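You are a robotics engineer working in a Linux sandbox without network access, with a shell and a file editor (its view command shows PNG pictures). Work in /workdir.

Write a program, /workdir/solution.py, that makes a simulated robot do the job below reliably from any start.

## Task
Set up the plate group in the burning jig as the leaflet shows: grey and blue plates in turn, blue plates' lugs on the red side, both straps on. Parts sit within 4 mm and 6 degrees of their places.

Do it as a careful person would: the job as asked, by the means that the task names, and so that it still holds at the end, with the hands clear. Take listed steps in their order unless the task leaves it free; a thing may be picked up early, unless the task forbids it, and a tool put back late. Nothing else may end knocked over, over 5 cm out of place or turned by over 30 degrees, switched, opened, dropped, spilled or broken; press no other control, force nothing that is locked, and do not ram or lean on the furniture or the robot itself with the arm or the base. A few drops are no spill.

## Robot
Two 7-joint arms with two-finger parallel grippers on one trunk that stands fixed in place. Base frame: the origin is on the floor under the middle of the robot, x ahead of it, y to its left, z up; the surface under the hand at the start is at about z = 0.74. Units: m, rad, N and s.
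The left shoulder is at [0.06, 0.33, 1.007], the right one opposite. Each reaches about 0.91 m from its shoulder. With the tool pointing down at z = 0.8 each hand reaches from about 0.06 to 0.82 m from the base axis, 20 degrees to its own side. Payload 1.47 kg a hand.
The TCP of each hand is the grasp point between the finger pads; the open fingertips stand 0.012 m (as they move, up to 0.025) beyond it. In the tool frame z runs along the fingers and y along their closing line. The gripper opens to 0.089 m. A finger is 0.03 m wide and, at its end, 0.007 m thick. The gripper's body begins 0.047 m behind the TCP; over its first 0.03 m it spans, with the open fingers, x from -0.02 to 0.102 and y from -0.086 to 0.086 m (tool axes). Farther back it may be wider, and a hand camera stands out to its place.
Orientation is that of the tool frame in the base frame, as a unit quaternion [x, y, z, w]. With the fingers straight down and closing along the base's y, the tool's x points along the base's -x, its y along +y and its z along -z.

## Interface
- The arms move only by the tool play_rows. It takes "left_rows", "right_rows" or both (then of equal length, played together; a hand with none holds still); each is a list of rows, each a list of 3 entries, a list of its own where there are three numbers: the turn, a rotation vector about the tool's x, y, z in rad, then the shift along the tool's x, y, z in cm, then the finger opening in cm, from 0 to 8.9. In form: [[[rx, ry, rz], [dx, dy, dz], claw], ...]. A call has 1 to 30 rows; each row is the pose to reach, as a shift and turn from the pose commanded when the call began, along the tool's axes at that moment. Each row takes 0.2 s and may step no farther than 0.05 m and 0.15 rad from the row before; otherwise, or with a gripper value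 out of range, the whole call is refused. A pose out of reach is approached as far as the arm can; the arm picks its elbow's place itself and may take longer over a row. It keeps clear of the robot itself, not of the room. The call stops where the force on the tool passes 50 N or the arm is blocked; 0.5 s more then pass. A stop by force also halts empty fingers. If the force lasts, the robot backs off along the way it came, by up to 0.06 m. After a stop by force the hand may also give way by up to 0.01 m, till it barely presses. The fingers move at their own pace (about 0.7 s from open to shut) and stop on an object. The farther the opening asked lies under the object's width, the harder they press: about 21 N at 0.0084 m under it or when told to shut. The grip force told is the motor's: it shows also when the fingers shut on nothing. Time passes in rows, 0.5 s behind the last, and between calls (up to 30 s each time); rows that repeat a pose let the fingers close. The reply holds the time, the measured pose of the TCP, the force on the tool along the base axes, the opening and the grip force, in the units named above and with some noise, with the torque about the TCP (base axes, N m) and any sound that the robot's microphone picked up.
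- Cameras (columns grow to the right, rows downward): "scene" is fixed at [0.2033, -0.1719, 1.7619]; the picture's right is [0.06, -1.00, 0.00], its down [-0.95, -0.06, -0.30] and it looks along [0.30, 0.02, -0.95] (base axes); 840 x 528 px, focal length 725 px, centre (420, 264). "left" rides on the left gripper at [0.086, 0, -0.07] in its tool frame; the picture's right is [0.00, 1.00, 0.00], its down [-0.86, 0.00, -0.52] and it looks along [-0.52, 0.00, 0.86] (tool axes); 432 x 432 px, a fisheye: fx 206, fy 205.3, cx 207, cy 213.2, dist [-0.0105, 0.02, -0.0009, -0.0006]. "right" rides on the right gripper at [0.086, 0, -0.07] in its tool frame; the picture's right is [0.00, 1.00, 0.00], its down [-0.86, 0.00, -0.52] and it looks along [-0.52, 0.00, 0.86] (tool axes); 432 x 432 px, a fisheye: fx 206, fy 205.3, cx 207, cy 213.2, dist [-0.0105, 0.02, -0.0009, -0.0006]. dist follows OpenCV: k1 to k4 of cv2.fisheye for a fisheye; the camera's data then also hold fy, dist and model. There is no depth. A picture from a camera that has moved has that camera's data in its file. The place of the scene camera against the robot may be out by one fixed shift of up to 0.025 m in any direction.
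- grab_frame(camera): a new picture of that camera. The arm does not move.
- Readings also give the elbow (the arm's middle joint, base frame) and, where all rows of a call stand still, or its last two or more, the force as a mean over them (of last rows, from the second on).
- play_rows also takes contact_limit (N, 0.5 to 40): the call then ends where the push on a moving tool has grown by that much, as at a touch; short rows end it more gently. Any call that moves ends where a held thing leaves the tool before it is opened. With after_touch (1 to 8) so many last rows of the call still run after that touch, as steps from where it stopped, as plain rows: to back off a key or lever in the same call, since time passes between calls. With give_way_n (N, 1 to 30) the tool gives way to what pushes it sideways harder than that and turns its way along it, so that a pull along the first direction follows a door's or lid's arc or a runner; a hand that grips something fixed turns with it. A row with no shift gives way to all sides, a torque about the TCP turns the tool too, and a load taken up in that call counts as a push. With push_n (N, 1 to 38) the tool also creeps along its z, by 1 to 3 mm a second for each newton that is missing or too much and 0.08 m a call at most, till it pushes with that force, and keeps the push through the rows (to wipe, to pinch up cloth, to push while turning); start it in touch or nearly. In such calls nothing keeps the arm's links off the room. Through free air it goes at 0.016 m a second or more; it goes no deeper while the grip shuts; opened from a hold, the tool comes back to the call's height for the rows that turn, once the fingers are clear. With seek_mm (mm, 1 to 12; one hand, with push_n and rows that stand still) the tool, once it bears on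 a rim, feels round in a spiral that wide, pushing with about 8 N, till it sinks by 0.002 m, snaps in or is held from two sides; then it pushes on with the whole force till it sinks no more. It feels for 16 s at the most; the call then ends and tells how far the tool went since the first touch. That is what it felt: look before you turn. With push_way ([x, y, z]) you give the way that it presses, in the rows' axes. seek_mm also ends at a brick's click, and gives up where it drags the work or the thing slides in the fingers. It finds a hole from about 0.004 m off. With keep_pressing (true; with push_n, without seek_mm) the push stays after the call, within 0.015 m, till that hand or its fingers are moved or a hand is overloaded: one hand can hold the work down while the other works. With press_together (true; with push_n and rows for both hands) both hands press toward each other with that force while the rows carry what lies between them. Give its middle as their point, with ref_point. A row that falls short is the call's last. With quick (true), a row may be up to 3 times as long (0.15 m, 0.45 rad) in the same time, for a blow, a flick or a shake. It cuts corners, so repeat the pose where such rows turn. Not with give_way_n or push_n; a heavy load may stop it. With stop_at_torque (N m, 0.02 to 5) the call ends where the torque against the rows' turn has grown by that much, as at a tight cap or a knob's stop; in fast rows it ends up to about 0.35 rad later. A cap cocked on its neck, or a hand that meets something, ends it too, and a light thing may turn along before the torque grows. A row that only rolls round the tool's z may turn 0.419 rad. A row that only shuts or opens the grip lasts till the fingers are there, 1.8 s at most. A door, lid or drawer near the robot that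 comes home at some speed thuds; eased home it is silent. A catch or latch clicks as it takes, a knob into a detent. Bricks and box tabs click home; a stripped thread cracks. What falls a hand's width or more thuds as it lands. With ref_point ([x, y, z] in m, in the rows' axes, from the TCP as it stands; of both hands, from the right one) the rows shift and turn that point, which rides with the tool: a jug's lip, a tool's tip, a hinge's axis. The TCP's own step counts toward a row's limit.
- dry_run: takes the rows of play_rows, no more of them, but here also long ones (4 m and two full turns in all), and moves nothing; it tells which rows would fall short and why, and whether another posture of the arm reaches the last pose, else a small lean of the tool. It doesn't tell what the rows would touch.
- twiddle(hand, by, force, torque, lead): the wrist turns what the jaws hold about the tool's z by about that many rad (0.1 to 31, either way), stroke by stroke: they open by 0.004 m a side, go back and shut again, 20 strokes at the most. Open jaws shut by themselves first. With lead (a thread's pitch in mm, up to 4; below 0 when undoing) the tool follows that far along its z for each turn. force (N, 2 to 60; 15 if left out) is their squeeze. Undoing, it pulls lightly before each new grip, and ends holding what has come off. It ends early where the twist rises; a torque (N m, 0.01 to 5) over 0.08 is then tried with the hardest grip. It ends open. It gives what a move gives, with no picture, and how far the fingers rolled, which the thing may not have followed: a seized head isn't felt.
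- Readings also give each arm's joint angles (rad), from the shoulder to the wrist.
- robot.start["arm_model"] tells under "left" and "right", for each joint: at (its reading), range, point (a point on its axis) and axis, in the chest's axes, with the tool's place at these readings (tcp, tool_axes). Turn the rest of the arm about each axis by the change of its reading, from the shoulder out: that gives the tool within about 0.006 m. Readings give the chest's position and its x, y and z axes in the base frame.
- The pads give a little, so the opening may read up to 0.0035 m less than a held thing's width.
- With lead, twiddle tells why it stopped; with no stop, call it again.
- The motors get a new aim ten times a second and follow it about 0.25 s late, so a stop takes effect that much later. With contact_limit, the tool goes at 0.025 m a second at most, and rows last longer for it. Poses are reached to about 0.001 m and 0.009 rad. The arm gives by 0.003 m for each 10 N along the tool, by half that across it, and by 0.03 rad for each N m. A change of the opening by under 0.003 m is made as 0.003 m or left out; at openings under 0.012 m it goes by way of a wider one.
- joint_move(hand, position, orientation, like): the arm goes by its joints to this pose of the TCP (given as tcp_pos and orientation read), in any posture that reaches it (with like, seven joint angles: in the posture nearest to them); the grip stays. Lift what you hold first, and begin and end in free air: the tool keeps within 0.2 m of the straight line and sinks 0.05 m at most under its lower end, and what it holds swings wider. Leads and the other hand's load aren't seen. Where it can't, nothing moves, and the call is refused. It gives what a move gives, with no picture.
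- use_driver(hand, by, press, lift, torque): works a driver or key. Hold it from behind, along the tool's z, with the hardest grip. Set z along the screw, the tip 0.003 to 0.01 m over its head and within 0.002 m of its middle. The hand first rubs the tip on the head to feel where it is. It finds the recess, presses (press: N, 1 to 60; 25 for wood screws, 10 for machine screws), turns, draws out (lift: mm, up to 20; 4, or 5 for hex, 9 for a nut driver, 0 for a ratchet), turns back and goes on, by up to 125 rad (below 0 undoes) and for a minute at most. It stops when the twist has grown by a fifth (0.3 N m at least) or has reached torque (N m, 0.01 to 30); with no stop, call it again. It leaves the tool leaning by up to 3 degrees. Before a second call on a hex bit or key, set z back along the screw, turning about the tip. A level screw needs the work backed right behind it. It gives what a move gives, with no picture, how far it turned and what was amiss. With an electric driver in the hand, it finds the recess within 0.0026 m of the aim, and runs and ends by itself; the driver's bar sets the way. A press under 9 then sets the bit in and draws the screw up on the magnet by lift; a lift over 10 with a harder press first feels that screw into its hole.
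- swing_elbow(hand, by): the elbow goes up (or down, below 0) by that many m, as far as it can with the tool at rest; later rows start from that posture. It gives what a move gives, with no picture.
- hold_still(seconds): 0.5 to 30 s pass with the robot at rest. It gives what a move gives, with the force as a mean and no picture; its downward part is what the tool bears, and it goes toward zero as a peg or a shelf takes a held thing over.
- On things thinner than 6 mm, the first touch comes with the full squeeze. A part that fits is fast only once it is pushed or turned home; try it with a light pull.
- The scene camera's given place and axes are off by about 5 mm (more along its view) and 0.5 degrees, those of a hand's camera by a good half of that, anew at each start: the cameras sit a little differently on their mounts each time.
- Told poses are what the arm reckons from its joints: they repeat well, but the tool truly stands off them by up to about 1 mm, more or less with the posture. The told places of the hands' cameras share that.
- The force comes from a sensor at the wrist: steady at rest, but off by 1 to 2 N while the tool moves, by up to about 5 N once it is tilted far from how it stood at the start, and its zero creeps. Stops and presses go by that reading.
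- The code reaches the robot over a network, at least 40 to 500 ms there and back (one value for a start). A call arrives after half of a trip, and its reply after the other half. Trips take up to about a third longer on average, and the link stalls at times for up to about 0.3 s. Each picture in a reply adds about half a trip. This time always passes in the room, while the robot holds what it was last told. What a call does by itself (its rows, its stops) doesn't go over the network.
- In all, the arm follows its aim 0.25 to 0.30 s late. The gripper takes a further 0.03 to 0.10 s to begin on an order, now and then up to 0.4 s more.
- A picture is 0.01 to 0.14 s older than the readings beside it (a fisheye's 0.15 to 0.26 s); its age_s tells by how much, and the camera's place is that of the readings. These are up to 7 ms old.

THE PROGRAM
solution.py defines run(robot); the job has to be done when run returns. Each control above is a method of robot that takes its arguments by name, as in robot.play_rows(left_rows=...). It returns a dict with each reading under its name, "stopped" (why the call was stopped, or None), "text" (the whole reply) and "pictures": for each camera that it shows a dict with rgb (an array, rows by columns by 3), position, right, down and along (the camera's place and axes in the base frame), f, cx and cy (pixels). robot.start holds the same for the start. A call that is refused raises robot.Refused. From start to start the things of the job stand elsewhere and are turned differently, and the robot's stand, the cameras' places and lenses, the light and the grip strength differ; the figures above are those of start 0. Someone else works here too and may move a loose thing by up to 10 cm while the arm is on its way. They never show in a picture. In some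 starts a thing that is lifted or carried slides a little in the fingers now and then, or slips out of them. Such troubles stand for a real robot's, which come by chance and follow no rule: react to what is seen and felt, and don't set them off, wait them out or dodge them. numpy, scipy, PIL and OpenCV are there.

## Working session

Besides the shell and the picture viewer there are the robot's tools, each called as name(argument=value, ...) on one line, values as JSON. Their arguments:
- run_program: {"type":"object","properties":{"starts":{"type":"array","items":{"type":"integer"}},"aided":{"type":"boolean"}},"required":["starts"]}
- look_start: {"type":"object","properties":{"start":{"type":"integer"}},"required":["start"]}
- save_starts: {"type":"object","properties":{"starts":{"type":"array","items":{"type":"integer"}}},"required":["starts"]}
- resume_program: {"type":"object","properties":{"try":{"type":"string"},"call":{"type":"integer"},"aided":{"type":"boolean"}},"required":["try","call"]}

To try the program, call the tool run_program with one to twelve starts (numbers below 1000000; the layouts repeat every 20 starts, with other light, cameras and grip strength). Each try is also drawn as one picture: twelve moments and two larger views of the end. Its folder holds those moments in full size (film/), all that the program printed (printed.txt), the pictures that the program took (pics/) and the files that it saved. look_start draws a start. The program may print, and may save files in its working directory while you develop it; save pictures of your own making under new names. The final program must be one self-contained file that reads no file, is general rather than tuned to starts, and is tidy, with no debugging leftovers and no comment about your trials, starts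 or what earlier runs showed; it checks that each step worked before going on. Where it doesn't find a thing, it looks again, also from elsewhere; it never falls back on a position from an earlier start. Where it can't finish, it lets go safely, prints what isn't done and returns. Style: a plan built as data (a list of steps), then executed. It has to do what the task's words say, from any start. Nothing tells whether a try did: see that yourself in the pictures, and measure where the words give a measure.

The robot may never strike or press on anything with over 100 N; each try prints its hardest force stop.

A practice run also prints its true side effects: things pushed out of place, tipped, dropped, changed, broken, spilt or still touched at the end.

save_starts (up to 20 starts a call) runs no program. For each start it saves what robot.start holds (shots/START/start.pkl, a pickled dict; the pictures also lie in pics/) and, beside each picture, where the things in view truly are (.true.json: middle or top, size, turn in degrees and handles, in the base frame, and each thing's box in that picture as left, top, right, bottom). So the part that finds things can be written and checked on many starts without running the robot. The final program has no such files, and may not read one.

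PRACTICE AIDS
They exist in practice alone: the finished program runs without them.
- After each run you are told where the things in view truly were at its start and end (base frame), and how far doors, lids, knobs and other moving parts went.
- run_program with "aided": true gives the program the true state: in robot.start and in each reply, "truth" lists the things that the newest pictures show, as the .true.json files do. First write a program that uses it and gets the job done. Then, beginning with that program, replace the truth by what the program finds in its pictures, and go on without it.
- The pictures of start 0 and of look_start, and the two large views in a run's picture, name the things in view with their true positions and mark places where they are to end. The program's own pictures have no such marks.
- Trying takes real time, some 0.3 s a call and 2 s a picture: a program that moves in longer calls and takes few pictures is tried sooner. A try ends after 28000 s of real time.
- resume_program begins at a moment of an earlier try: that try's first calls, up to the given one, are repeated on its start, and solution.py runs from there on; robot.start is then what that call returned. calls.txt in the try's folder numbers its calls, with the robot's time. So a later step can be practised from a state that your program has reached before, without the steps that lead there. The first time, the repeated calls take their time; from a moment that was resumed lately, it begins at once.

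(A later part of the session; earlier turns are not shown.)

run_program(starts=[20,35,22], aided=true)

```text
start 20: the program ran to its end; ended at 417 s after 222 calls; force stops 0; side effects: none; picture: runs/021_start20/film.png
truly, at the start (base frame, m): pasted negative plate middle [0.503, 0.115, 0.816], turned 0.0 degrees; pasted negative plate middle [0.503, 0.083, 0.816], turned 0.0 degrees; pasted negative plate middle [0.503, 0.043, 0.816], turned 0.0 degrees; pasted negative plate middle [0.503, 0.007, 0.816], turned 0.0 degrees; pasted negative plate middle [0.503, -0.025, 0.816], turned 0.0 degrees; black-tipped post strap middle [0.715, 0.068, 0.759], turned -30.0 degrees; enveloped positive plate middle [0.503, -0.298, 0.816], turned 0.0 degrees; enveloped positive plate middle [0.503, -0.33, 0.816], turned 0.0 degrees; enveloped positive plate middle [0.503, -0.37, 0.816], turned 0.0 degrees; enveloped positive plate middle [0.503, -0.406, 0.816], turned 0.0 degrees; red-tipped post strap middle [0.666, -0.55, 0.759], turned 125.0 degrees; leaflet middle [0.762, -0.234, 0.873], turned -91.0 degrees
truly, at the end (base frame, m): pasted negative plate middle [0.503, 0.115, 0.816], turned 0.0 degrees; pasted negative plate middle [0.503, 0.083, 0.816], turned 0.0 degrees; pasted negative plate middle [0.503, 0.043, 0.816], turned 0.0 degrees; pasted negative plate middle [0.503, 0.007, 0.816], turned 0.0 degrees; pasted negative plate middle [0.529, -0.124, 0.818], turned 0.0 degrees; black-tipped post strap middle [0.715, 0.068, 0.759], turned -30.0 degrees; enveloped positive plate middle [0.528, -0.133, 0.818], turned 180.0 degrees; enveloped positive plate middle [0.503, -0.33, 0.816], turned 0.0 degrees; enveloped positive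 plate middle [0.503, -0.37, 0.816], turned 0.0 degrees; enveloped positive plate middle [0.503, -0.406, 0.816], turned 0.0 degrees; red-tipped post strap middle [0.666, -0.55, 0.759], turned 125.0 degrees; leaflet middle [0.762, -0.234, 0.873], turned -91.0 degrees; burnt insert middle [0.5, 0.5, 0.76], turned -90.0 degrees; insert middle [0.494, 0.655, 0.78], turned -90.0 degrees; insert middle [0.556, 0.655, 0.78], turned 90.0 degrees
solution.py:1420: UserWarning: Gimbal lock detected. Setting third angle to zero since it is not possible to uniquely determine all angles.
  self.take(part, *choice)

start 35: the program ran to its end; ended at 242 s after 143 calls; force stops 0; side effects: burn positive0 is still touched; picture: runs/021_start35/film.png
truly, at the start (base frame, m): pasted negative plate middle [0.503, 0.165, 0.816], turned 0.0 degrees; pasted negative plate middle [0.503, 0.133, 0.816], turned 0.0 degrees; pasted negative plate middle [0.503, 0.093, 0.816], turned 0.0 degrees; pasted negative plate middle [0.503, 0.057, 0.816], turned 0.0 degrees; pasted negative plate middle [0.503, 0.025, 0.816], turned 0.0 degrees; black-tipped post strap middle [0.655, 0.251, 0.759], turned -53.0 degrees; enveloped positive plate middle [0.503, -0.248, 0.816], turned 0.0 degrees; enveloped positive plate middle [0.503, -0.28, 0.816], turned 0.0 degrees; enveloped positive plate middle [0.503, -0.32, 0.816], turned 0.0 degrees; enveloped positive plate middle [0.503, -0.356, 0.816], turned 0.0 degrees; red-tipped post strap middle [0.538, -0.513, 0.759], turned -172.0 degrees
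truly, at the end (base frame, m): pasted negative plate middle [0.503, 0.165, 0.816], turned 0.0 degrees; pasted negative plate middle [0.503, 0.133, 0.816], turned 0.0 degrees; pasted negative plate middle [0.503, 0.093, 0.816], turned 0.0 degrees; pasted negative plate middle [0.503, 0.057, 0.816], turned 0.0 degrees; pasted negative plate middle [0.529, -0.074, 0.818], turned 0.0 degrees; black-tipped post strap middle [0.655, 0.251, 0.759], turned -53.0 degrees; enveloped positive plate middle [0.31, -0.181, 0.87], turned 0.0 degrees; enveloped positive plate middle [0.503, -0.28, 0.816], turned 0.0 degrees; enveloped positive plate middle [0.503, -0.32, 0.816], turned 0.0 degrees; enveloped positive plate middle [0.503, -0.356, 0.816], turned 0.0 degrees; red-tipped post strap middle [0.538, -0.513, 0.759], turned -172.0 degrees; burnt insert middle [0.5, 0.55, 0.76], turned -90.0 degrees; insert middle [0.494, 0.705, 0.78], turned -90.0 degrees; insert middle [0.556, 0.705, 0.78], turned 90.0 degrees
solution.py:1420: UserWarning: Gimbal lock detected. Setting third angle to zero since it is not possible to uniquely determine all angles.
  self.take(part, *choice)

start 22: the program ran to its end; ended at 433 s after 246 calls; force stops 0; side effects: none; picture: runs/021_start22/film.png
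truly, at the start (base frame, m): pasted negative plate middle [0.603, 0.065, 0.816], turned 0.0 degrees; pasted negative plate middle [0.603, 0.033, 0.816], turned 0.0 degrees; pasted negative plate middle [0.603, -0.007, 0.816], turned 0.0 degrees; pasted negative plate middle [0.603, -0.043, 0.816], turned 0.0 degrees; pasted negative plate middle [0.603, -0.075, 0.816], turned 0.0 degrees; black-tipped post strap middle [0.558, 0.176, 0.759], turned -129.0 degrees; enveloped positive plate middle [0.603, -0.348, 0.816], turned 0.0 degrees; enveloped positive plate middle [0.603, -0.38, 0.816], turned 0.0 degrees; enveloped positive plate middle [0.603, -0.42, 0.816], turned 0.0 degrees; enveloped positive plate middle [0.603, -0.456, 0.816], turned 0.0 degrees; red-tipped post strap middle [0.719, -0.46, 0.759], turned 86.0 degrees; insert middle [0.594, 0.605, 0.78], turned -90.0 degrees; burnt insert middle [0.6, 0.45, 0.76], turned -90.0 degrees; insert middle [0.594, 0.68, 0.78], turned -90.0 degrees; insert middle [0.656, 0.605, 0.78], turned 90.0 degrees; insert middle [0.656, 0.68, 0.78], turned 90.0 degrees
truly, at the end (base frame, m): pasted negative plate middle [0.603, 0.065, 0.816], turned 0.0 degrees; pasted negative plate middle [0.603, 0.033, 0.816], turned 0.0 degrees; pasted negative plate middle [0.603, -0.007, 0.816], turned 0.0 degrees; pasted negative plate middle [0.603, -0.043, 0.816], turned 0.0 degrees; pasted negative plate middle [0.629, -0.174, 0.818], turned 0.0 degrees; black-tipped post strap middle [0.558, 0.176, 0.759], turned -129.0 degrees; enveloped positive plate middle [0.628, -0.183, 0.818], turned 180.0 degrees; enveloped positive plate middle [0.603, -0.38, 0.816], turned 0.0 degrees; enveloped positive plate middle [0.603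, -0.42, 0.816], turned 0.0 degrees; red-tipped post strap middle [0.719, -0.46, 0.759], turned 86.0 degrees; leaflet middle [0.89, -0.268, 0.873], turned -101.0 degrees; insert middle [0.594, 0.605, 0.78], turned -90.0 degrees; burnt insert middle [0.6, 0.45, 0.76], turned -90.0 degrees; insert middle [0.594, 0.68, 0.78], turned -90.0 degrees
solution.py:1420: UserWarning: Gimbal lock detected. Setting third angle to zero since it is not possible to uniquely determine all angles.
  self.take(part, *choice)
```

```bash
cd /workdir && for s in 20 35 22; do echo == $s; grep -vE "^\[[0-9]+\|[0-9]+\|v(12|15)\] +fit (blue|grey) plate \[" runs/021_start$s/log.txt | cut -c1-170 | tail -n +9; done
```

```text
== 20
[54|38|v11]    fit blue plate [502.9, -367.0, 747.9, 2.3, -0.0, 0.1] [0.73 0.98] 3 TRUE [ 0.1 -0.3  0.2] y0 t2
[54|38|v11]    fit blue plate [503.4, -367.0, 747.9, -2.3, 0.0, -179.9] [0.58 0.55] 3 TRUE [-0.4 -0.2  0.2] y0 t2
[54|38|v11]    fit blue plate [502.8, -332.0, 747.9, -1.8, 0.0, -0.0] [0.74 0.96] 3 TRUE [ 0.2 -0.2  0.2] y0 t2
[54|38|v11]    fit blue plate [503.2, -332.3, 747.9, 2.0, 0.0, 180.0] [0.57 0.52] 3 TRUE [-0.2 -0.   0.2] y0 t2
[54|38|v11]    fit blue plate [502.7, -295.2, 747.9, 2.1, 0.0, -0.2] [0.75 0.96] 3 TRUE [ 0.3 -0.3  0.2] y0 t2
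[54|38|v11]    fit blue plate [503.7, -295.1, 747.9, -2.1, -0.0, 180.0] [0.53 0.63] 3 TRUE [-0.7 -0.4  0.2] y0 t2
[54|38|v11]    fit blue plate [502.5, -403.3, 747.9, 2.1, 0.0, -0.0] [0.73 0.92] 3 TRUE [ 0.5 -0.1  0.2] y0 t2
[54|38|v11]    fit blue plate [503.4, -403.2, 747.9, -2.2, 0.0, -179.9] [0.53 0.33] 3 TRUE [-0.4 -0.2  0.2] y0 t2
[54|38|v11]    fit blue plate [502.9, -367.4, 747.9, 2.1, -0.0, 0.4] [0.72 0.98] 3 TRUE [ 0.1 -0.1  0.2] y0 t2
[54|38|v11]    fit blue plate [503.3, -367.0, 747.9, -2.3, 0.0, -179.5] [0.59 0.52] 3 TRUE [-0.3 -0.3  0.2] y0 t2
[54|38|v11]    fit blue plate [502.8, -332.0, 747.9, -1.8, 0.0, 0.0] [0.75 0.96] 3 TRUE [ 0.2 -0.2  0.2] y0 t2
[54|38|v11]    fit blue plate [503.1, -333.0, 747.9, 2.4, -0.0, -179.8] [0.59 0.52] 3 TRUE [-0.1  0.2  0.2] y0 t2
[54|38|v11]    fit blue plate [502.3, -295.0, 747.9, 2.2, 0.0, -0.2] [0.75 0.93] 3 TRUE [ 0.7 -0.4  0.2] y0 t2
[54|38|v11]    fit blue plate [503.7, -295.1, 747.9, -2.1, -0.0, 180.0] [0.53 0.63] 3 TRUE [-0.7 -0.4  0.2] y0 t2
[54|38|v11]    fit grey plate rack [503.1, 44.1, 740.1, 0.0, 0.0, 0.2] [0.7  0.99] 5 
[76|47|v14]    fit grey plate rack [502.5, 44.9, 740.1, 0.0, 0.0, 0.1] [0.79 0.8 ] 3 
[76|47|v14]    fit grey plate [502.3, -27.2, 748.1, -1.7, -0.0, -0.1] [0.72 0.98] 3 TRUE [ 0.7  0.3 -0. ] y0 t2
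[76|47|v14]    fit grey plate [503.1, -27.9, 748.1, 2.4, -0.0, -179.4] [0.57 0.64] 3 TRUE [-0.1  0.  -0. ] y0 t2
[76|47|v14]    fit grey plate [502.5, 9.5, 748.1, 2.2, 0.0, -0.0] [0.78 0.99] 3 TRUE [ 0.5  0.1 -0. ] y0 t2
[76|47|v14]    fit grey plate [502.6, 9.5, 748.1, -2.0, 0.0, -179.9] [0.56 0.94] 3 TRUE [ 0.4 -0.1 -0. ] y0 t2
[76|47|v14]    fit grey plate [502.7, 45.8, 748.1, 2.3, 0.0, -0.1] [0.75 0.98] 3 TRUE [ 0.3 -0.1 -0. ] y0 t2
[76|47|v14]    fit grey plate [502.8, 45.5, 748.1, -2.0, -0.0, 180.0] [0.55 0.92] 3 TRUE [ 0.2 -0.1 -0. ] y0 t2
[76|47|v14]    fit grey plate [502.7, 80.1, 748.1, -2.3, -0.0, 0.0] [0.78 0.96] 3 TRUE [ 0.3  0.2 -0. ] y0 t2
[76|47|v14]    fit grey plate [502.7, 79.9, 748.1, 2.5, -0.0, -179.9] [0.64 0.9 ] 3 TRUE [ 0.3  0.2 -0. ] y0 t2
[76|47|v14]    fit grey plate [502.2, 116.5, 748.0, 1.5, -0.0, 0.3] [0.81 0.94] 3 TRUE [ 0.8  0.2 -0. ] y0 t2
[76|47|v14]    fit grey plate [502.3, 116.4, 748.0, -1.5, 0.0, -179.7] [0.64 0.86] 3 TRUE [ 0.7  0.3 -0. ] y0 t2
[76|47|v14]    fit grey plate [502.5, -27.6, 748.1, -1.9, -0.0, -0.4] [0.7  0.99] 3 TRUE [ 0.5  0.4 -0. ] y0 t2
[76|47|v14]    fit grey plate [503.1, -27.9, 748.1, 2.4, -0.0, -179.5] [0.57 0.64] 3 TRUE [-0.1  0.  -0. ] y0 t2
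[76|47|v14]    fit grey plate [502.5, 9.5, 748.1, 2.2, 0.0, -0.0] [0.78 0.99] 3 TRUE [ 0.5  0.1 -0. ] y0 t2
[76|47|v14]    fit grey plate [502.9, 9.9, 748.1, -2.4, -0.0, 179.8] [0.57 0.93] 3 TRUE [ 0.1 -0.  -0. ] y0 t2
[76|47|v14]    fit grey plate [502.7, 45.8, 748.1, 2.3, 0.0, -0.1] [0.75 0.98] 3 TRUE [ 0.3 -0.1 -0. ] y0 t2
[76|47|v14]    fit grey plate [502.8, 45.1, 748.1, -1.8, -0.0, 180.0] [0.56 0.92] 3 TRUE [ 0.2  0.1 -0. ] y0 t2
[76|47|v14]    fit grey plate [502.7, 80.1, 748.1, -2.3, -0.0, 0.0] [0.78 0.96] 3 TRUE [ 0.3  0.2 -0. ] y0 t2
[76|47|v14]    fit grey plate [502.7, 79.9, 748.1, 2.5, -0.0, -179.9] [0.64 0.9 ] 3 TRUE [ 0.3  0.2 -0. ] y0 t2
[76|47|v14]    fit grey plate [502.2, 116.5, 748.0, 1.5, -0.0, 0.3] [0.81 0.94] 3 TRUE [ 0.8  0.2 -0. ] y0 t2
[76|47|v14]    fit grey plate [502.3, 116.4, 748.0, -1.5, 0.0, -179.7] [0.64 0.86] 3 TRUE [ 0.7  0.3 -0. ] y0 t2
[90|50|v15]    take right 0.022 hold [35.0, 0.0, 139.7, 180.0, 0.0, -90.0] lean 2
[95|52|v15]    gap 0.022 [-0.5 -0.3  0.4]
[125|70|v18]    seek grey plate [317.9, -183.5, 744.7, -90.5, 0.2, 1.1] [0.84 1.  ] TRUE [ 0.4  0.6 -2.1] y1 t90
[140|80|v21]    examine grey plate [318.4, -183.6, 741.3, -88.8, 1.3, 1.5] [0.84 1.  ] 3 TRUE [ 0.4  0.6 -0.7] y1 t90
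[153|84|v21]    dragged [0.   0.05] [-0.2 -2.5  5.3]
[167|94|v24]    seek grey plate [319.7, -136.5, 743.2, -89.5, 0.4, 1.3] [0.86 1.  ] TRUE [-0.1  0.6 -1.7] y1 t90
[182|103|v27]    examine grey plate [319.9, -136.7, 741.7, -89.0, 0.9, 1.5] [0.83 1.  ] 3 TRUE [-0.1  0.7 -0.9] y1 t90
[187|106|v28]    fit grey plate [319.1, -137.2, 742.0, -89.3, 1.0, 1.3] [0.72 1.  ] 1 TRUE [ 0.4  1.2 -0.8] y1 t90
[187|106|v28]    take right 0.022 hold [35.0, -21.9, 129.8, 0.0, 90.0, 90.0] lean 1
[193|108|v28]    table at 0.5 [-0.3 -0.4  0.5]
[195|110|v28]    gap 0.022 [-0.5 -0.5  0.1]
[197|112|v28]    eased 0.022 [-0.1 -0.2 -0.3]
[203|113|v28]    swung 0.022 [0.4 1.2 2.1] TRUE [  0.9 -13.8  -4. ] y1 t20
[206|116|v29]    fit grey plate [321.7, -157.5, 755.4, -10.2, -1.5, 1.7] [0.53 0.99] 1 TRUE [ 0.4 -5.4  0.7] y1 t20
[206|116|v29]    fit grey plate [319.6, -173.5, 758.4, -18.7, -0.4, 1.0] [0.72 0.99] 1 TRUE [1.3 0.7 0.2] y1 t20
[206|116|v29]    in hand [0.5, -35.3, -2.5, -18.4, -0.4, -0.4]
[215|120|v29]    eased 0.022 [ 0.1 -0.5 -1.2]
[220|121|v29]    swung 0.022 [-2.1  0.1  7.8] TRUE [ 1.  -0.1  0. ] y-1 t2
[223|124|v30]    fit grey plate [318.1, -159.0, 751.2, -0.9, -0.3, -1.0] [0.81 0.8 ] 1 TRUE [ 0.2 -0.1 -1.2] y-1 t2
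[223|124|v30]    in hand [0.8, -1.6, -3.4, -1.1, -0.4, -0.4]
[231|130|v31]    fit grey plate [528.8, -138.6, 840.5, -0.8, -0.4, 0.8] [0.84 0.93] 1 TRUE [-0.3 -1.3  0.5] y0 t1
[231|130|v31]    in hand [0.9, 0.1, -1.2, -0.8, -0.6, 0.8]
[240|133|v31]    short 0.3 [-2.4 -0.7  4.1] jig moved [0.22 0.02]
[244|136|v32]    fit grey plate [527.5, -124.0, 749.5, -0.0, 0.0, -0.1] [0.71 0.95] 1 TRUE [ 1.5 -0.1  0.5] y0 t0
[251|139|v33]    fit blue plate [503.0, -294.8, 747.9, 2.6, -0.0, -0.1] [0.63 0.98] 1 TRUE [-0.  -0.1  0.1] y0 t2
[251|139|v33]    take right 0.022 hold [35.0, 0.0, 139.7, 180.0, 0.0, 90.0] lean 3
[256|141|v33]    gap 0.022 [-0.7  0.  -0.1]
[285|156|v36]    seek blue plate [316.2, -110.8, 743.5, 90.5, -0.2, 1.3] [0.84 1.  ] TRUE [ 0.3 -0.2 -0.9] y1 t90
[302|166|v39]    examine blue plate [316.3, -110.4, 742.2, 89.4, 0.1, 1.2] [0.85 1.  ] 3 TRUE [ 0.3 -0.6 -0.9] y1 t90
[317|170|v39]    dragged [0.   0.05] [ 0.  -0.8  4.6]
[331|180|v42]    seek blue plate [317.2, -62.8, 741.6, 89.4, -0.5, 1.4] [0.87 1.  ] TRUE [ 0.2 -1.2 -0.4] y2 t90
[347|189|v45]    examine blue plate [317.2, -63.2, 743.1, 90.2, -0.3, 1.3] [0.85 1.  ] 3 TRUE [ 0.2 -0.9 -0.9] y2 t90
[355|192|v46]    fit blue plate [317.7, -63.1, 742.8, 90.3, -0.2, 1.3] [0.84 1.  ] 1 TRUE [-0.2 -0.9 -0.4] y2 t90
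[355|192|v46]    take right 0.022 hold [35.0, 21.9, 129.8, 0.0, 90.0, -90.0] lean 0
[361|194|v46]    table at 0.3 [-0.3  0.2 -0.3]
[364|196|v46]    gap 0.022 [-0.3  0.2 -0.3]
[365|198|v46]    eased 0.022 [-0.3  0.  -0.2]
[371|199|v46]    swung 0.022 [-0.2 -1.4  2.5] TRUE [ 1.3 16.1 -4. ] y1 t19
[374|202|v47]    fit blue plate [321.7, -46.6, 756.6, 6.5, -1.3, 1.8] [0.55 0.99] 1 TRUE [-1.4  6.4 -1.2] y1 t19
[374|202|v47]    fit blue plate [318.1, -27.0, 756.6, 19.0, 0.2, 1.1] [0.82 0.99] 1 TRUE [0.3 1.  2.1] y1 t19
[374|202|v47]    in hand [0.3, 36.2, -3.8, 19.1, 0.1, 0.0]
[383|206|v47]    eased 0.022 [ 0.1  0.5 -1. ]
[388|207|v47]    swung 0.022 [-0.5 -0.5  3.8] TRUE [ 0.9 11.9 -1. ] y0 t10
[392|210|v48]    fit blue plate [315.5, -138.6, 756.8, 9.5, -0.2, 0.3] [0.78 0.99] 1 TRUE [1.7 1.8 1.1] y0 t10
[392|210|v48]    in hand [-0.5, 22.5, -3.0, 9.9, -0.0, 0.3]
[403|216|v49]    fit blue plate [526.4, -150.2, 842.4, 0.2, -0.5, -179.6] [0.78 0.99] 1 TRUE [ 0.1 -1.1  0.6] y180 t0
[403|216|v49]    in hand [1.3, 1.3, 0.4, 0.3, -0.4, 0.4]
[413|219|v49]    short -0.2 [-1.2  0.4  3.2] jig moved [-0.11 -0.25]
[416|222|v50]    fit blue plate [527.4, -132.8, 750.5, -0.2, -0.2, 179.7] [0.64 0.77] 1 TRUE [ 0.4  0.  -0.5] y180 t0
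[416|222|v50] elbow [(0.154, 61)] [(np.float64(0.077), 64)] real 495 cpu 58
== 35
[48|37|v11]    fit blue plate [502.5, -317.5, 748.1, 2.0, 0.0, -0.1] [0.66 0.97] 3 TRUE [ 0.5 -0.2 -0. ] y0 t2
[48|37|v11]    fit blue plate [503.5, -317.2, 748.1, -2.2, -0.0, 179.8] [0.58 0.61] 3 TRUE [-0.5 -0.2 -0. ] y0 t2
[48|37|v11]    fit blue plate [503.0, -282.1, 748.0, -1.9, -0.0, -0.1] [0.8  0.96] 3 TRUE [ 0.  -0.2 -0. ] y0 t2
[48|37|v11]    fit blue plate [503.8, -282.4, 748.1, 2.0, 0.0, 179.9] [0.59 0.61] 3 TRUE [-0.8  0.1 -0. ] y0 t2
[48|37|v11]    fit blue plate [502.6, -245.3, 748.1, 2.0, 0.0, -0.1] [0.76 0.95] 3 TRUE [ 0.4 -0.2 -0. ] y0 t2
[48|37|v11]    fit blue plate [503.9, -245.3, 748.1, -2.0, -0.0, 179.9] [0.53 0.62] 3 TRUE [-0.9 -0.3 -0. ] y0 t2
[48|37|v11]    fit blue plate [502.6, -353.5, 748.1, 2.1, -0.0, 0.2] [0.67 0.96] 3 TRUE [ 0.4 -0.  -0. ] y0 t2
[48|37|v11]    fit blue plate [502.9, -353.3, 748.1, -2.1, -0.0, 180.0] [0.5  0.33] 3 TRUE [ 0.1 -0.2 -0. ] y0 t2
[48|37|v11]    fit blue plate [502.6, -317.5, 748.1, 2.0, 0.0, -0.1] [0.66 0.97] 3 TRUE [ 0.4 -0.2 -0. ] y0 t2
[48|37|v11]    fit blue plate [503.3, -318.0, 748.1, -1.8, -0.0, 179.9] [0.58 0.63] 3 TRUE [-0.3  0.1 -0. ] y0 t2
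[48|37|v11]    fit blue plate [502.9, -281.6, 748.0, -1.6, -0.0, 0.0] [0.79 0.96] 3 TRUE [ 0.1 -0.3 -0. ] y0 t2
[48|37|v11]    fit blue plate [503.9, -282.5, 748.1, 2.1, -0.0, -179.8] [0.59 0.59] 3 TRUE [-0.9  0.  -0. ] y0 t2
[48|37|v11]    fit blue plate [502.6, -245.3, 748.1, 2.0, 0.0, -0.1] [0.77 0.95] 3 TRUE [ 0.4 -0.2 -0. ] y0 t2
[48|37|v11]    fit blue plate [503.9, -245.3, 748.1, -2.0, -0.0, 179.9] [0.53 0.6 ] 3 TRUE [-0.9 -0.3 -0. ] y0 t2
[48|37|v11]    fit grey plate rack [501.2, 93.2, 740.2, 0.0, 0.0, 1.9] [0.6  0.99] 5 
[68|46|v14]    fit grey plate rack [502.8, 95.2, 740.2, 0.0, 0.0, -0.0] [0.81 0.8 ] 3 
[68|46|v14]    fit grey plate [502.5, 21.9, 748.2, -2.4, 0.0, 0.1] [0.74 0.99] 3 TRUE [ 0.5  0.2 -0.2] y0 t2
[68|46|v14]    fit grey plate [502.7, 21.7, 748.2, 2.6, -0.0, -179.9] [0.57 0.72] 3 TRUE [ 0.3  0.2 -0.2] y0 t2
[68|46|v14]    fit grey plate [502.2, 59.7, 748.2, 2.1, -0.0, -0.0] [0.78 0.99] 3 TRUE [ 0.8 -0.3 -0.2] y0 t2
[68|46|v14]    fit grey plate [502.5, 59.7, 748.2, -2.0, 0.0, -179.9] [0.64 0.94] 3 TRUE [ 0.5 -0.4 -0.2] y0 t2
[68|46|v14]    fit grey plate [502.7, 96.3, 748.2, 2.4, -0.0, 0.2] [0.74 0.99] 3 TRUE [ 0.3 -0.5 -0.2] y0 t2
[68|46|v14]    fit grey plate [503.1, 95.1, 748.2, -1.7, -0.0, 179.8] [0.6  0.94] 3 TRUE [-0.1 -0.1 -0.2] y0 t2
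[68|46|v14]    fit grey plate [502.4, 130.2, 748.2, -2.3, -0.0, -0.1] [0.73 0.98] 3 TRUE [ 0.6 -0.  -0.2] y0 t2
[68|46|v14]    fit grey plate [503.4, 129.7, 748.2, 2.6, -0.0, -179.7] [0.65 0.93] 3 TRUE [-0.4  0.1 -0.2] y0 t2
[68|46|v14]    fit grey plate [502.5, 168.0, 748.2, 2.2, -0.0, 0.2] [0.74 0.99] 3 TRUE [ 0.5 -0.4 -0.2] y0 t2
[68|46|v14]    fit grey plate [502.6, 167.3, 748.2, -1.8, 0.0, -179.9] [0.59 0.93] 3 TRUE [ 0.4 -0.2 -0.2] y0 t2
[68|46|v14]    fit grey plate [502.5, 22.3, 748.2, -2.2, 0.0, 0.1] [0.74 0.99] 3 TRUE [ 0.5  0.  -0.2] y0 t2
[68|46|v14]    fit grey plate [502.7, 21.7, 748.2, 2.6, -0.0, -179.9] [0.57 0.72] 3 TRUE [ 0.3  0.2 -0.2] y0 t2
[68|46|v14]    fit grey plate [502.2, 59.7, 748.2, 2.1, -0.0, -0.0] [0.77 0.99] 3 TRUE [ 0.8 -0.3 -0.2] y0 t2
[68|46|v14]    fit grey plate [502.5, 59.7, 748.2, -2.0, 0.0, -179.9] [0.63 0.94] 3 TRUE [ 0.5 -0.4 -0.2] y0 t2
[68|46|v14]    fit grey plate [502.7, 96.3, 748.2, 2.4, -0.0, 0.2] [0.73 0.99] 3 TRUE [ 0.3 -0.5 -0.2] y0 t2
[68|46|v14]    fit grey plate [503.1, 95.1, 748.2, -1.7, -0.0, 179.8] [0.6  0.94] 3 TRUE [-0.1 -0.1 -0.2] y0 t2
[68|46|v14]    fit grey plate [502.4, 130.2, 748.2, -2.3, -0.0, -0.1] [0.73 0.98] 3 TRUE [ 0.6 -0.  -0.2] y0 t2
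[68|46|v14]    fit grey plate [503.4, 129.7, 748.2, 2.6, -0.0, -179.7] [0.65 0.93] 3 TRUE [-0.4  0.1 -0.2] y0 t2
[68|46|v14]    fit grey plate [502.5, 168.0, 748.2, 2.2, -0.0, 0.2] [0.74 0.99] 3 TRUE [ 0.5 -0.4 -0.2] y0 t2
[68|46|v14]    fit grey plate [502.6, 167.3, 748.2, -1.8, 0.0, -179.9] [0.59 0.93] 3 TRUE [ 0.4 -0.2 -0.2] y0 t2
[82|49|v15]    take right 0.022 hold [35.0, 0.0, 139.7, 180.0, 0.0, -90.0] lean 2
[87|51|v15]    gap 0.022 [-0.3 -0.2  0.1]
[113|67|v18]    seek grey plate [318.3, -146.7, 745.0, -91.0, 1.0, -0.4] [0.78 1.  ] TRUE [ 0.2 -0.3 -1.7] y-1 t90
[127|77|v21]    examine grey plate [318.5, -147.8, 741.8, -88.9, 1.3, -0.3] [0.82 1.  ] 3 TRUE [ 0.1  0.8 -1.1] y-1 t90
[139|81|v21]    dragged [0.   0.05] [-0.7 -1.8  6.7]
[152|91|v24]    seek grey plate [319.0, -98.0, 747.6, -91.8, -0.3, -0.1] [0.82 1.  ] TRUE [-0.2  1.  -3.5] y-1 t90
[166|100|v27]    examine grey plate [319.0, -98.4, 743.1, -89.8, 0.5, -0.1] [0.81 1.  ] 3 TRUE [-0.2  1.4 -1.4] y-1 t90
[170|103|v28]    fit grey plate [318.5, -98.7, 742.5, -89.1, 0.6, -0.2] [0.77 1.  ] 1 TRUE [ 0.2  1.7 -1.6] y-1 t90
[170|103|v28]    take right 0.022 hold [35.0, -21.9, 129.8, 0.0, 90.0, 90.0] lean 1
[176|105|v28]    table at 0.2 [ 0.1 -0.3  0. ]
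[178|107|v28]    gap 0.022 [ 0.4  0.  -0.3]
[180|109|v28]    eased 0.022 [-0.1 -0.4  0. ]
[185|110|v28]    swung 0.022 [0.1 0.4 2. ] TRUE [  1.5 -14.3  -4. ] y-1 t20
[188|113|v29]    fit grey plate [323.0, -116.8, 754.9, -9.4, -1.7, 1.3] [0.41 0.99] 1 TRUE [-0.8 -7.2  1. ] y0 t21
[188|113|v29]    fit grey plate [320.0, -135.9, 759.0, -19.4, -0.6, -0.1] [0.59 0.99] 1 TRUE [ 0.6  0.3 -0.1] y0 t21
[188|113|v29]    in hand [1.1, -36.8, -1.5, -19.4, -0.6, -0.4]
[196|117|v29]    eased 0.022 [-0.1 -0.2 -2.6]
[201|118|v29]    swung 0.022 [-2.3  0.4  8.6] TRUE [ 1.5 -1.   0. ] y-1 t4
[204|121|v30]    fit grey plate [318.4, -113.4, 749.8, -2.8, -0.0, -0.1] [0.88 0.95] 1 TRUE [ 0.6 -0.9 -0.7] y-1 t4
[204|121|v30]    in hand [-0.3, -4.1, -5.3, -2.6, 0.1, 0.6]
[211|127|v31]    fit grey plate [528.7, -89.4, 840.4, -0.4, -0.1, 0.1] [0.88 0.97] 1 TRUE [ 0.4 -2.   0.7] y-1 t1
[211|127|v31]    in hand [0.1, 0.2, -1.0, -0.4, -0.1, 0.1]
[220|130|v31]    short -0.3 [-2.1 -0.6  2.2] jig moved [0.14 0.04]
[222|133|v32]    fit grey plate [528.3, -73.4, 750.2, 0.0, -0.2, -0.1] [0.73 0.89] 1 TRUE [ 0.9 -0.5 -0.2] y0 t0
[230|136|v33]    fit blue plate [503.3, -245.2, 748.0, 2.5, 0.1, -0.3] [0.67 0.99] 1 TRUE [-0.3  0.1  0. ] y0 t2
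[230|136|v33]    take right 0.022 hold [35.0, 0.0, 139.7, 180.0, 0.0, 90.0] lean 2
[234|138|v33]    gap 0.022 [-0.2 -0.4  0. ]
[239|141|v33]    elbow halt 8 19
[242|143|v33]    elbow halt 0 11
[242|143|v33] CRASH Traceback (most recent call last):
  File "solution.py", line 1579, in run
    try: globals().get('experiment',_run)(_Spy(robot))
         ~~~~~~~~~~~~~~~~~~~~~~~~~~~~~~~~^^^^^^^^^^^^^
  File "solution.py", line 1589, in experiment
    job.take(part,*job.approach(part)); job.lift_clear(); job.set_down(); job.seek(part)
                                                          ~~~~~~~~~~~~^^
  File "solution.py", line 1371, in set_down
    self.touch_down(lambda poses: np.arccos(np.abs(poses[:, 2, 1]).clip(0, 1)) if self.arm.load.kind.is_plate else tilt(poses))
    ~~~~~~~~~~~~~~~^^^^^^^^^^^^^^^^^^^^^^^^^^^^^^^^^^^^^^^^^^^^^^^^^^^^^^^^^^^^^^^^^^^^^^^^^^^^^^^^^^^^^^^^^^^^^^^^^^^^^^^^^^^^
  File "solution.py", line 1365, in touch_down
    if not any(arm.try_go(shift(z=0.04) @ tool) for tool in tools[usable][np.argsort(costs[usable])[:8]]):
           ~~~^^^^^^^^^^^^^^^^^^^^^^^^^^^^^^^^^^^^^^^^^^^^^^^^^^^^^^^^^^^^^^^^^^^^^^^^^^^^^^^^^^^^^^^^^^^
  File "solution.py", line 1365, in <genexpr>
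    if not any(arm.try_go(shift(z=0.04) @ tool) for tool in tools[usable][np.argsort(costs[usable])[:8]]):
               ~~~~~~~~~~^^^^^^^^^^^^^^^^^^^^^^
  File "solution.py", line 811, in try_go
    self.move(*route)
    ~~~~~~~~~^^^^^^^^
  File "solution.py", line 779, in move
    raise Trouble(f"the {self.side} hand was stopped on its way")
<run_path>.Trouble: the right hand was stopped on its way

[242|143|v33] elbow [(0.138, 142)] [(np.float64(0.023), 142)] real 302 cpu 42
== 22
[47|37|v11]    fit blue plate [602.7, -417.1, 747.9, 2.3, -0.0, -0.0] [0.79 0.98] 3 TRUE [ 0.3 -0.2  0.2] y0 t2
[47|37|v11]    fit blue plate [603.1, -417.7, 747.8, -2.1, -0.0, 179.8] [0.67 0.58] 3 TRUE [-0.1  0.2  0.2] y0 t2
[47|37|v11]    fit blue plate [602.9, -382.4, 747.9, -1.8, -0.0, -0.1] [0.83 0.96] 3 TRUE [0.1 0.2 0.2] y0 t2
[47|37|v11]    fit blue plate [603.3, -382.0, 747.8, 1.6, -0.0, 179.9] [0.64 0.39] 3 TRUE [-0.3  0.1  0.2] y0 t2
[47|37|v11]    fit blue plate [602.4, -344.5, 747.9, 2.7, -0.0, 0.2] [0.86 0.96] 3 TRUE [ 0.6 -0.3  0.2] y0 t2
[47|37|v11]    fit blue plate [603.7, -344.9, 747.9, -2.6, -0.0, 179.7] [0.62 0.69] 3 TRUE [-0.7 -0.   0.2] y0 t2
[47|37|v11]    fit blue plate [602.2, -453.5, 747.9, 2.2, -0.0, -0.1] [0.85 0.95] 3 TRUE [0.8 0.1 0.2] y0 t2
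[47|37|v11]    fit blue plate [603.2, -453.7, 747.8, -2.1, 0.0, 180.0] [0.63 0.37] 3 TRUE [-0.2  0.2  0.2] y0 t2
[47|37|v11]    fit blue plate [602.7, -417.1, 747.9, 2.3, -0.0, -0.0] [0.77 0.98] 3 TRUE [ 0.3 -0.2  0.2] y0 t2
[47|37|v11]    fit blue plate [603.1, -417.7, 747.8, -2.1, -0.0, 179.8] [0.67 0.58] 3 TRUE [-0.1  0.2  0.2] y0 t2
[47|37|v11]    fit blue plate [602.8, -382.0, 747.8, -1.6, -0.0, -0.2] [0.84 0.96] 3 TRUE [0.2 0.1 0.2] y0 t2
[47|37|v11]    fit blue plate [603.3, -382.6, 747.9, 1.9, 0.0, 179.9] [0.64 0.39] 3 TRUE [-0.3  0.3  0.2] y0 t2
[47|37|v11]    fit blue plate [602.4, -344.5, 747.9, 2.7, -0.0, 0.2] [0.86 0.96] 3 TRUE [ 0.6 -0.3  0.2] y0 t2
[47|37|v11]    fit blue plate [603.7, -344.9, 747.9, -2.6, -0.0, 179.7] [0.62 0.69] 3 TRUE [-0.7 -0.   0.2] y0 t2
[47|37|v11]    fit grey plate rack [605.8, -6.1, 740.1, 0.0, 0.0, -0.3] [0.77 0.99] 5 
[68|46|v14]    fit grey plate rack [602.8, -5.2, 740.1, 0.0, 0.0, 0.0] [0.86 0.8 ] 3 
[68|46|v14]    fit grey plate [602.5, -77.3, 748.1, -1.9, -0.0, -0.3] [0.76 0.99] 3 TRUE [ 0.5  0.1 -0.1] y0 t2
[68|46|v14]    fit grey plate [602.5, -77.4, 748.1, 1.9, -0.0, -179.9] [0.57 0.73] 3 TRUE [ 0.5  0.1 -0.1] y0 t2
[68|46|v14]    fit grey plate [602.6, -40.7, 748.1, 2.0, 0.0, -0.1] [0.85 0.99] 3 TRUE [ 0.4  0.1 -0.1] y0 t2
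[68|46|v14]    fit grey plate [603.0, -40.2, 748.1, -2.3, -0.0, 179.7] [0.59 0.94] 3 TRUE [ 0.  -0.  -0.1] y0 t2
[68|46|v14]    fit grey plate [602.7, -4.2, 748.2, 2.3, 0.0, -0.1] [0.82 0.99] 3 TRUE [ 0.3 -0.1 -0.1] y0 t2
[68|46|v14]    fit grey plate [602.9, -4.8, 748.1, -1.8, -0.0, 180.0] [0.55 0.94] 3 TRUE [ 0.1 -0.1 -0.1] y0 t2
[68|46|v14]    fit grey plate [602.9, 30.1, 748.1, -2.2, 0.0, 0.1] [0.76 0.99] 3 TRUE [ 0.1  0.2 -0.1] y0 t2
[68|46|v14]    fit grey plate [603.2, 30.2, 748.1, 2.2, -0.0, -179.8] [0.67 0.92] 3 TRUE [-0.2  0.2 -0.1] y0 t2
[68|46|v14]    fit grey plate [603.0, 67.7, 748.1, 2.2, 0.0, -0.0] [0.85 0.99] 3 TRUE [ 0.  -0.1 -0.1] y0 t2
[68|46|v14]    fit grey plate [603.4, 67.3, 748.1, -2.0, -0.0, 179.9] [0.68 0.9 ] 3 TRUE [-0.4  0.1 -0.1] y0 t2
[68|46|v14]    fit grey plate [602.5, -77.3, 748.1, -1.9, -0.0, -0.3] [0.76 0.99] 3 TRUE [ 0.5  0.1 -0.1] y0 t2
[68|46|v14]    fit grey plate [602.5, -77.4, 748.1, 1.9, -0.0, -179.9] [0.57 0.73] 3 TRUE [ 0.5  0.1 -0.1] y0 t2
[68|46|v14]    fit grey plate [602.6, -40.6, 748.1, 2.1, 0.0, -0.1] [0.85 0.99] 3 TRUE [ 0.4  0.  -0.1] y0 t2
[68|46|v14]    fit grey plate [603.0, -40.2, 748.1, -2.3, -0.0, 179.7] [0.59 0.94] 3 TRUE [ 0.  -0.  -0.1] y0 t2
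[68|46|v14]    fit grey plate [602.7, -4.2, 748.2, 2.3, 0.0, -0.1] [0.82 0.99] 3 TRUE [ 0.3 -0.1 -0.1] y0 t2
[68|46|v14]    fit grey plate [602.9, -4.8, 748.1, -1.8, -0.0, 180.0] [0.55 0.94] 3 TRUE [ 0.1 -0.1 -0.1] y0 t2
[68|46|v14]    fit grey plate [602.9, 30.1, 748.1, -2.2, 0.0, 0.1] [0.76 0.99] 3 TRUE [ 0.1  0.2 -0.1] y0 t2
[68|46|v14]    fit grey plate [603.2, 30.2, 748.1, 2.2, -0.0, -179.8] [0.67 0.92] 3 TRUE [-0.2  0.2 -0.1] y0 t2
[68|46|v14]    fit grey plate [603.0, 67.7, 748.1, 2.2, 0.0, -0.0] [0.85 0.99] 3 TRUE [ 0.  -0.1 -0.1] y0 t2
[68|46|v14]    fit grey plate [603.4, 67.3, 748.1, -2.0, -0.0, 179.9] [0.68 0.9 ] 3 TRUE [-0.4  0.1 -0.1] y0 t2
[82|49|v15]    take right 0.022 hold [35.0, 0.0, 139.7, 180.0, 0.0, -90.0] lean 2
[86|51|v15]    gap 0.022 [-0.2  0.2  0.2]
[113|67|v18]    seek grey plate [417.9, -251.2, 742.4, -89.8, 0.0, -1.2] [0.9 1. ] TRUE [ 0.7  1.2 -0.6] y-1 t90
[128|77|v21]    examine grey plate [418.3, -251.0, 742.1, -89.5, 0.6, -1.0] [0.86 1.  ] 3 TRUE [ 0.5  1.  -0.7] y-1 t90
[140|81|v21]    dragged [0.   0.05] [-0.1 -1.7  6.7]
[154|91|v24]    seek grey plate [418.5, -203.8, 744.7, -91.2, -0.1, -2.0] [0.9 1. ] TRUE [ 0.1 -0.1 -1.2] y-2 t90
[168|100|v27]    examine grey plate [418.9, -204.4, 741.8, -89.3, 0.3, -1.8] [0.85 1.  ] 3 TRUE [-0.   0.4 -0.6] y-2 t90
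[173|103|v28]    fit grey plate [418.2, -205.1, 741.6, -89.2, 0.5, -2.4] [0.76 1.  ] 1 TRUE [-0.   1.2 -0.5] y-2 t90
[173|103|v28]    take right 0.022 hold [35.0, -21.9, 129.8, 0.0, 90.0, 90.0] lean 1
[179|105|v28]    table at 0.1 [-0.4  0.7  1.1]
[182|107|v28]    gap 0.022 [0.4 0.7 0.3]
[183|109|v28]    eased 0.022 [-0.2  0.6  0.5]
[189|110|v28]    swung 0.022 [0.4 1.6 0.3] TRUE [ -0.2 -14.9  -5. ] y-3 t23
[192|113|v29]    fit grey plate [420.4, -217.8, 755.4, -6.0, -1.9, -2.6] [0.56 0.99] 1 TRUE [-1.5 -9.4  0. ] y-3 t22
[192|113|v29]    fit grey plate [416.2, -244.5, 758.9, -21.3, -0.5, -2.4] [0.73 0.99] 1 TRUE [ 0.3 -0.2  0.8] y-3 t22
[192|113|v29]    in hand [0.7, -40.3, -1.0, -21.4, -0.2, 0.3]
[199|117|v29]    eased 0.022 [ 0.2  0.7 -0.8]
[205|118|v29]    swung 0.022 [-2.   1.2  9.6] TRUE [ 1.6 -0.2  0. ] y0 t3
[208|121|v30]    fit grey plate [418.6, -214.9, 749.8, -1.6, 0.1, 0.6] [0.8  0.99] 1 TRUE [ 0.4 -0.  -0.7] y0 t2
[208|121|v30]    in hand [-0.5, -4.0, -4.8, -1.9, 0.3, 0.3]
[214|127|v31]    fit grey plate [628.9, -189.9, 841.5, -0.1, -0.1, -0.7] [0.81 0.97] 1 TRUE [-0.7 -0.2 -0.5] y-1 t1
[214|127|v31]    in hand [0.3, -0.2, -0.2, -0.2, -0.1, -0.2]
[224|130|v31]    short 0.5 [-3.2 -0.1  3.9] jig moved [-0.06 -0.09]
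[227|133|v32]    fit grey plate [628.1, -173.8, 749.9, 0.2, -0.1, 0.2] [0.74 0.89] 1 TRUE [1.  0.1 0.1] y0 t0
[234|136|v33]    fit blue plate [602.3, -344.4, 747.7, 2.9, -0.0, 0.2] [0.72 0.99] 1 TRUE [ 0.7 -0.2  0.4] y0 t2
[234|136|v33]    take right 0.022 hold [35.0, 0.0, 139.7, 180.0, 0.0, 90.0] lean 3
[239|138|v33]    gap 0.022 [-0.2  0.9 -0.1]
[267|153|v36]    seek blue plate [419.0, -159.8, 742.5, 90.5, -0.8, 0.4] [0.89 1.  ] TRUE [ 0.5 -1.2  0.1] y0 t90
[281|162|v39]    examine blue plate [419.4, -159.5, 741.2, 89.3, -0.1, 0.1] [0.81 1.  ] 3 TRUE [ 0.5 -1.5 -0. ] y0 t90
[295|166|v39]    dragged [0.   0.05] [-0.5 -0.7  6.6]
[309|176|v42]    seek blue plate [420.4, -110.6, 739.6, 88.4, -0.6, 0.4] [0.9 1. ] TRUE [ 0.2 -1.5  0.5] y1 t90
[324|185|v45]    examine blue plate [420.5, -110.7, 741.5, 89.6, -0.1, 0.3] [0.83 1.  ] 3 TRUE [ 0.1 -1.3  0.1] y1 t90
[333|188|v46]    fit blue plate [420.7, -110.9, 741.6, 90.2, 0.2, 0.2] [0.83 1.  ] 1 TRUE [ 0.  -1.1  0.6] y1 t90
[333|188|v46]    take right 0.022 hold [35.0, 21.9, 129.8, 0.0, 90.0, -90.0] lean 0
[338|190|v46]    table at 0.5 [0.4 0.6 0.4]
[341|192|v46]    gap 0.0 [0.3 0.9 0.1]
[341|192|v46] Trying again: the fingers missed the blue plate.
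[355|203|v49]    seek blue plate [364.5, -40.2, 739.2, 88.2, -0.5, -3.5] [0.88 1.  ] TRUE [ 0.6 -1.   0.7] y-3 t90
[369|212|v52]    examine blue plate [365.2, -40.8, 742.0, 90.0, -0.4, -3.8] [0.84 1.  ] 3 TRUE [ 0.3 -0.4  0. ] y-3 t90
[375|215|v53]    fit blue plate [365.3, -40.8, 741.8, 90.0, -0.1, -3.8] [0.81 1.  ] 1 TRUE [ 0.2 -0.4  0.2] y-3 t90
[375|215|v53]    take right 0.022 hold [35.0, 21.9, 129.8, 0.0, 90.0, -90.0] lean 0
[380|217|v53]    table at 0.5 [0.3 1.  0.8]
[382|219|v53]    gap 0.022 [0.2 0.6 1.1]
[383|221|v53]    eased 0.022 [0.4 0.9 0.3]
[389|222|v53]    swung 0.022 [-0.9 -1.   7.3] TRUE [ 1.7 11.8 -2. ] y-4 t13
[392|225|v54]    fit blue plate [368.2, -17.1, 751.2, 11.3, -0.6, -3.5] [0.8  0.99] 1 TRUE [ 0.3  0.4 -1.8] y-4 t13
[392|225|v54]    in hand [1.5, 22.7, -3.7, 11.3, -0.7, 0.2]
[400|229|v54]    eased 0.022 [ 0.3  0.8 -0.7]
[406|230|v54]    swung 0.022 [-1.5  0.7  9.6] TRUE [1.2 0.7 0. ] y0 t1
[408|233|v55]    fit blue plate [416.2, -210.8, 746.2, 1.3, 0.5, -0.0] [0.82 0.99] 1 TRUE [1.3 2.3 3.9] y0 t1
[408|233|v55]    in hand [-1.1, -2.2, -8.5, 1.0, 0.4, -0.2]
[421|240|v56]    fit blue plate [625.8, -200.1, 844.0, -0.4, -0.3, 179.6] [0.81 0.99] 1 TRUE [-0.1 -1.4  2. ] y180 t0
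[421|240|v56]    in hand [1.1, 1.2, 1.9, -0.1, -0.3, 0.1]
[430|243|v56]    short -1.2 [0.2 0.3 2. ] jig moved [-0.23 -0.23]
[433|246|v57]    fit blue plate [627.9, -182.8, 749.8, -0.1, -0.2, 179.9] [0.75 0.72] 1 TRUE [-0.1 -0.1  0.2] y180 t0
[433|246|v57] elbow [(0.112, 9)] [(np.float64(0.076), 11)] real 513 cpu 65
```

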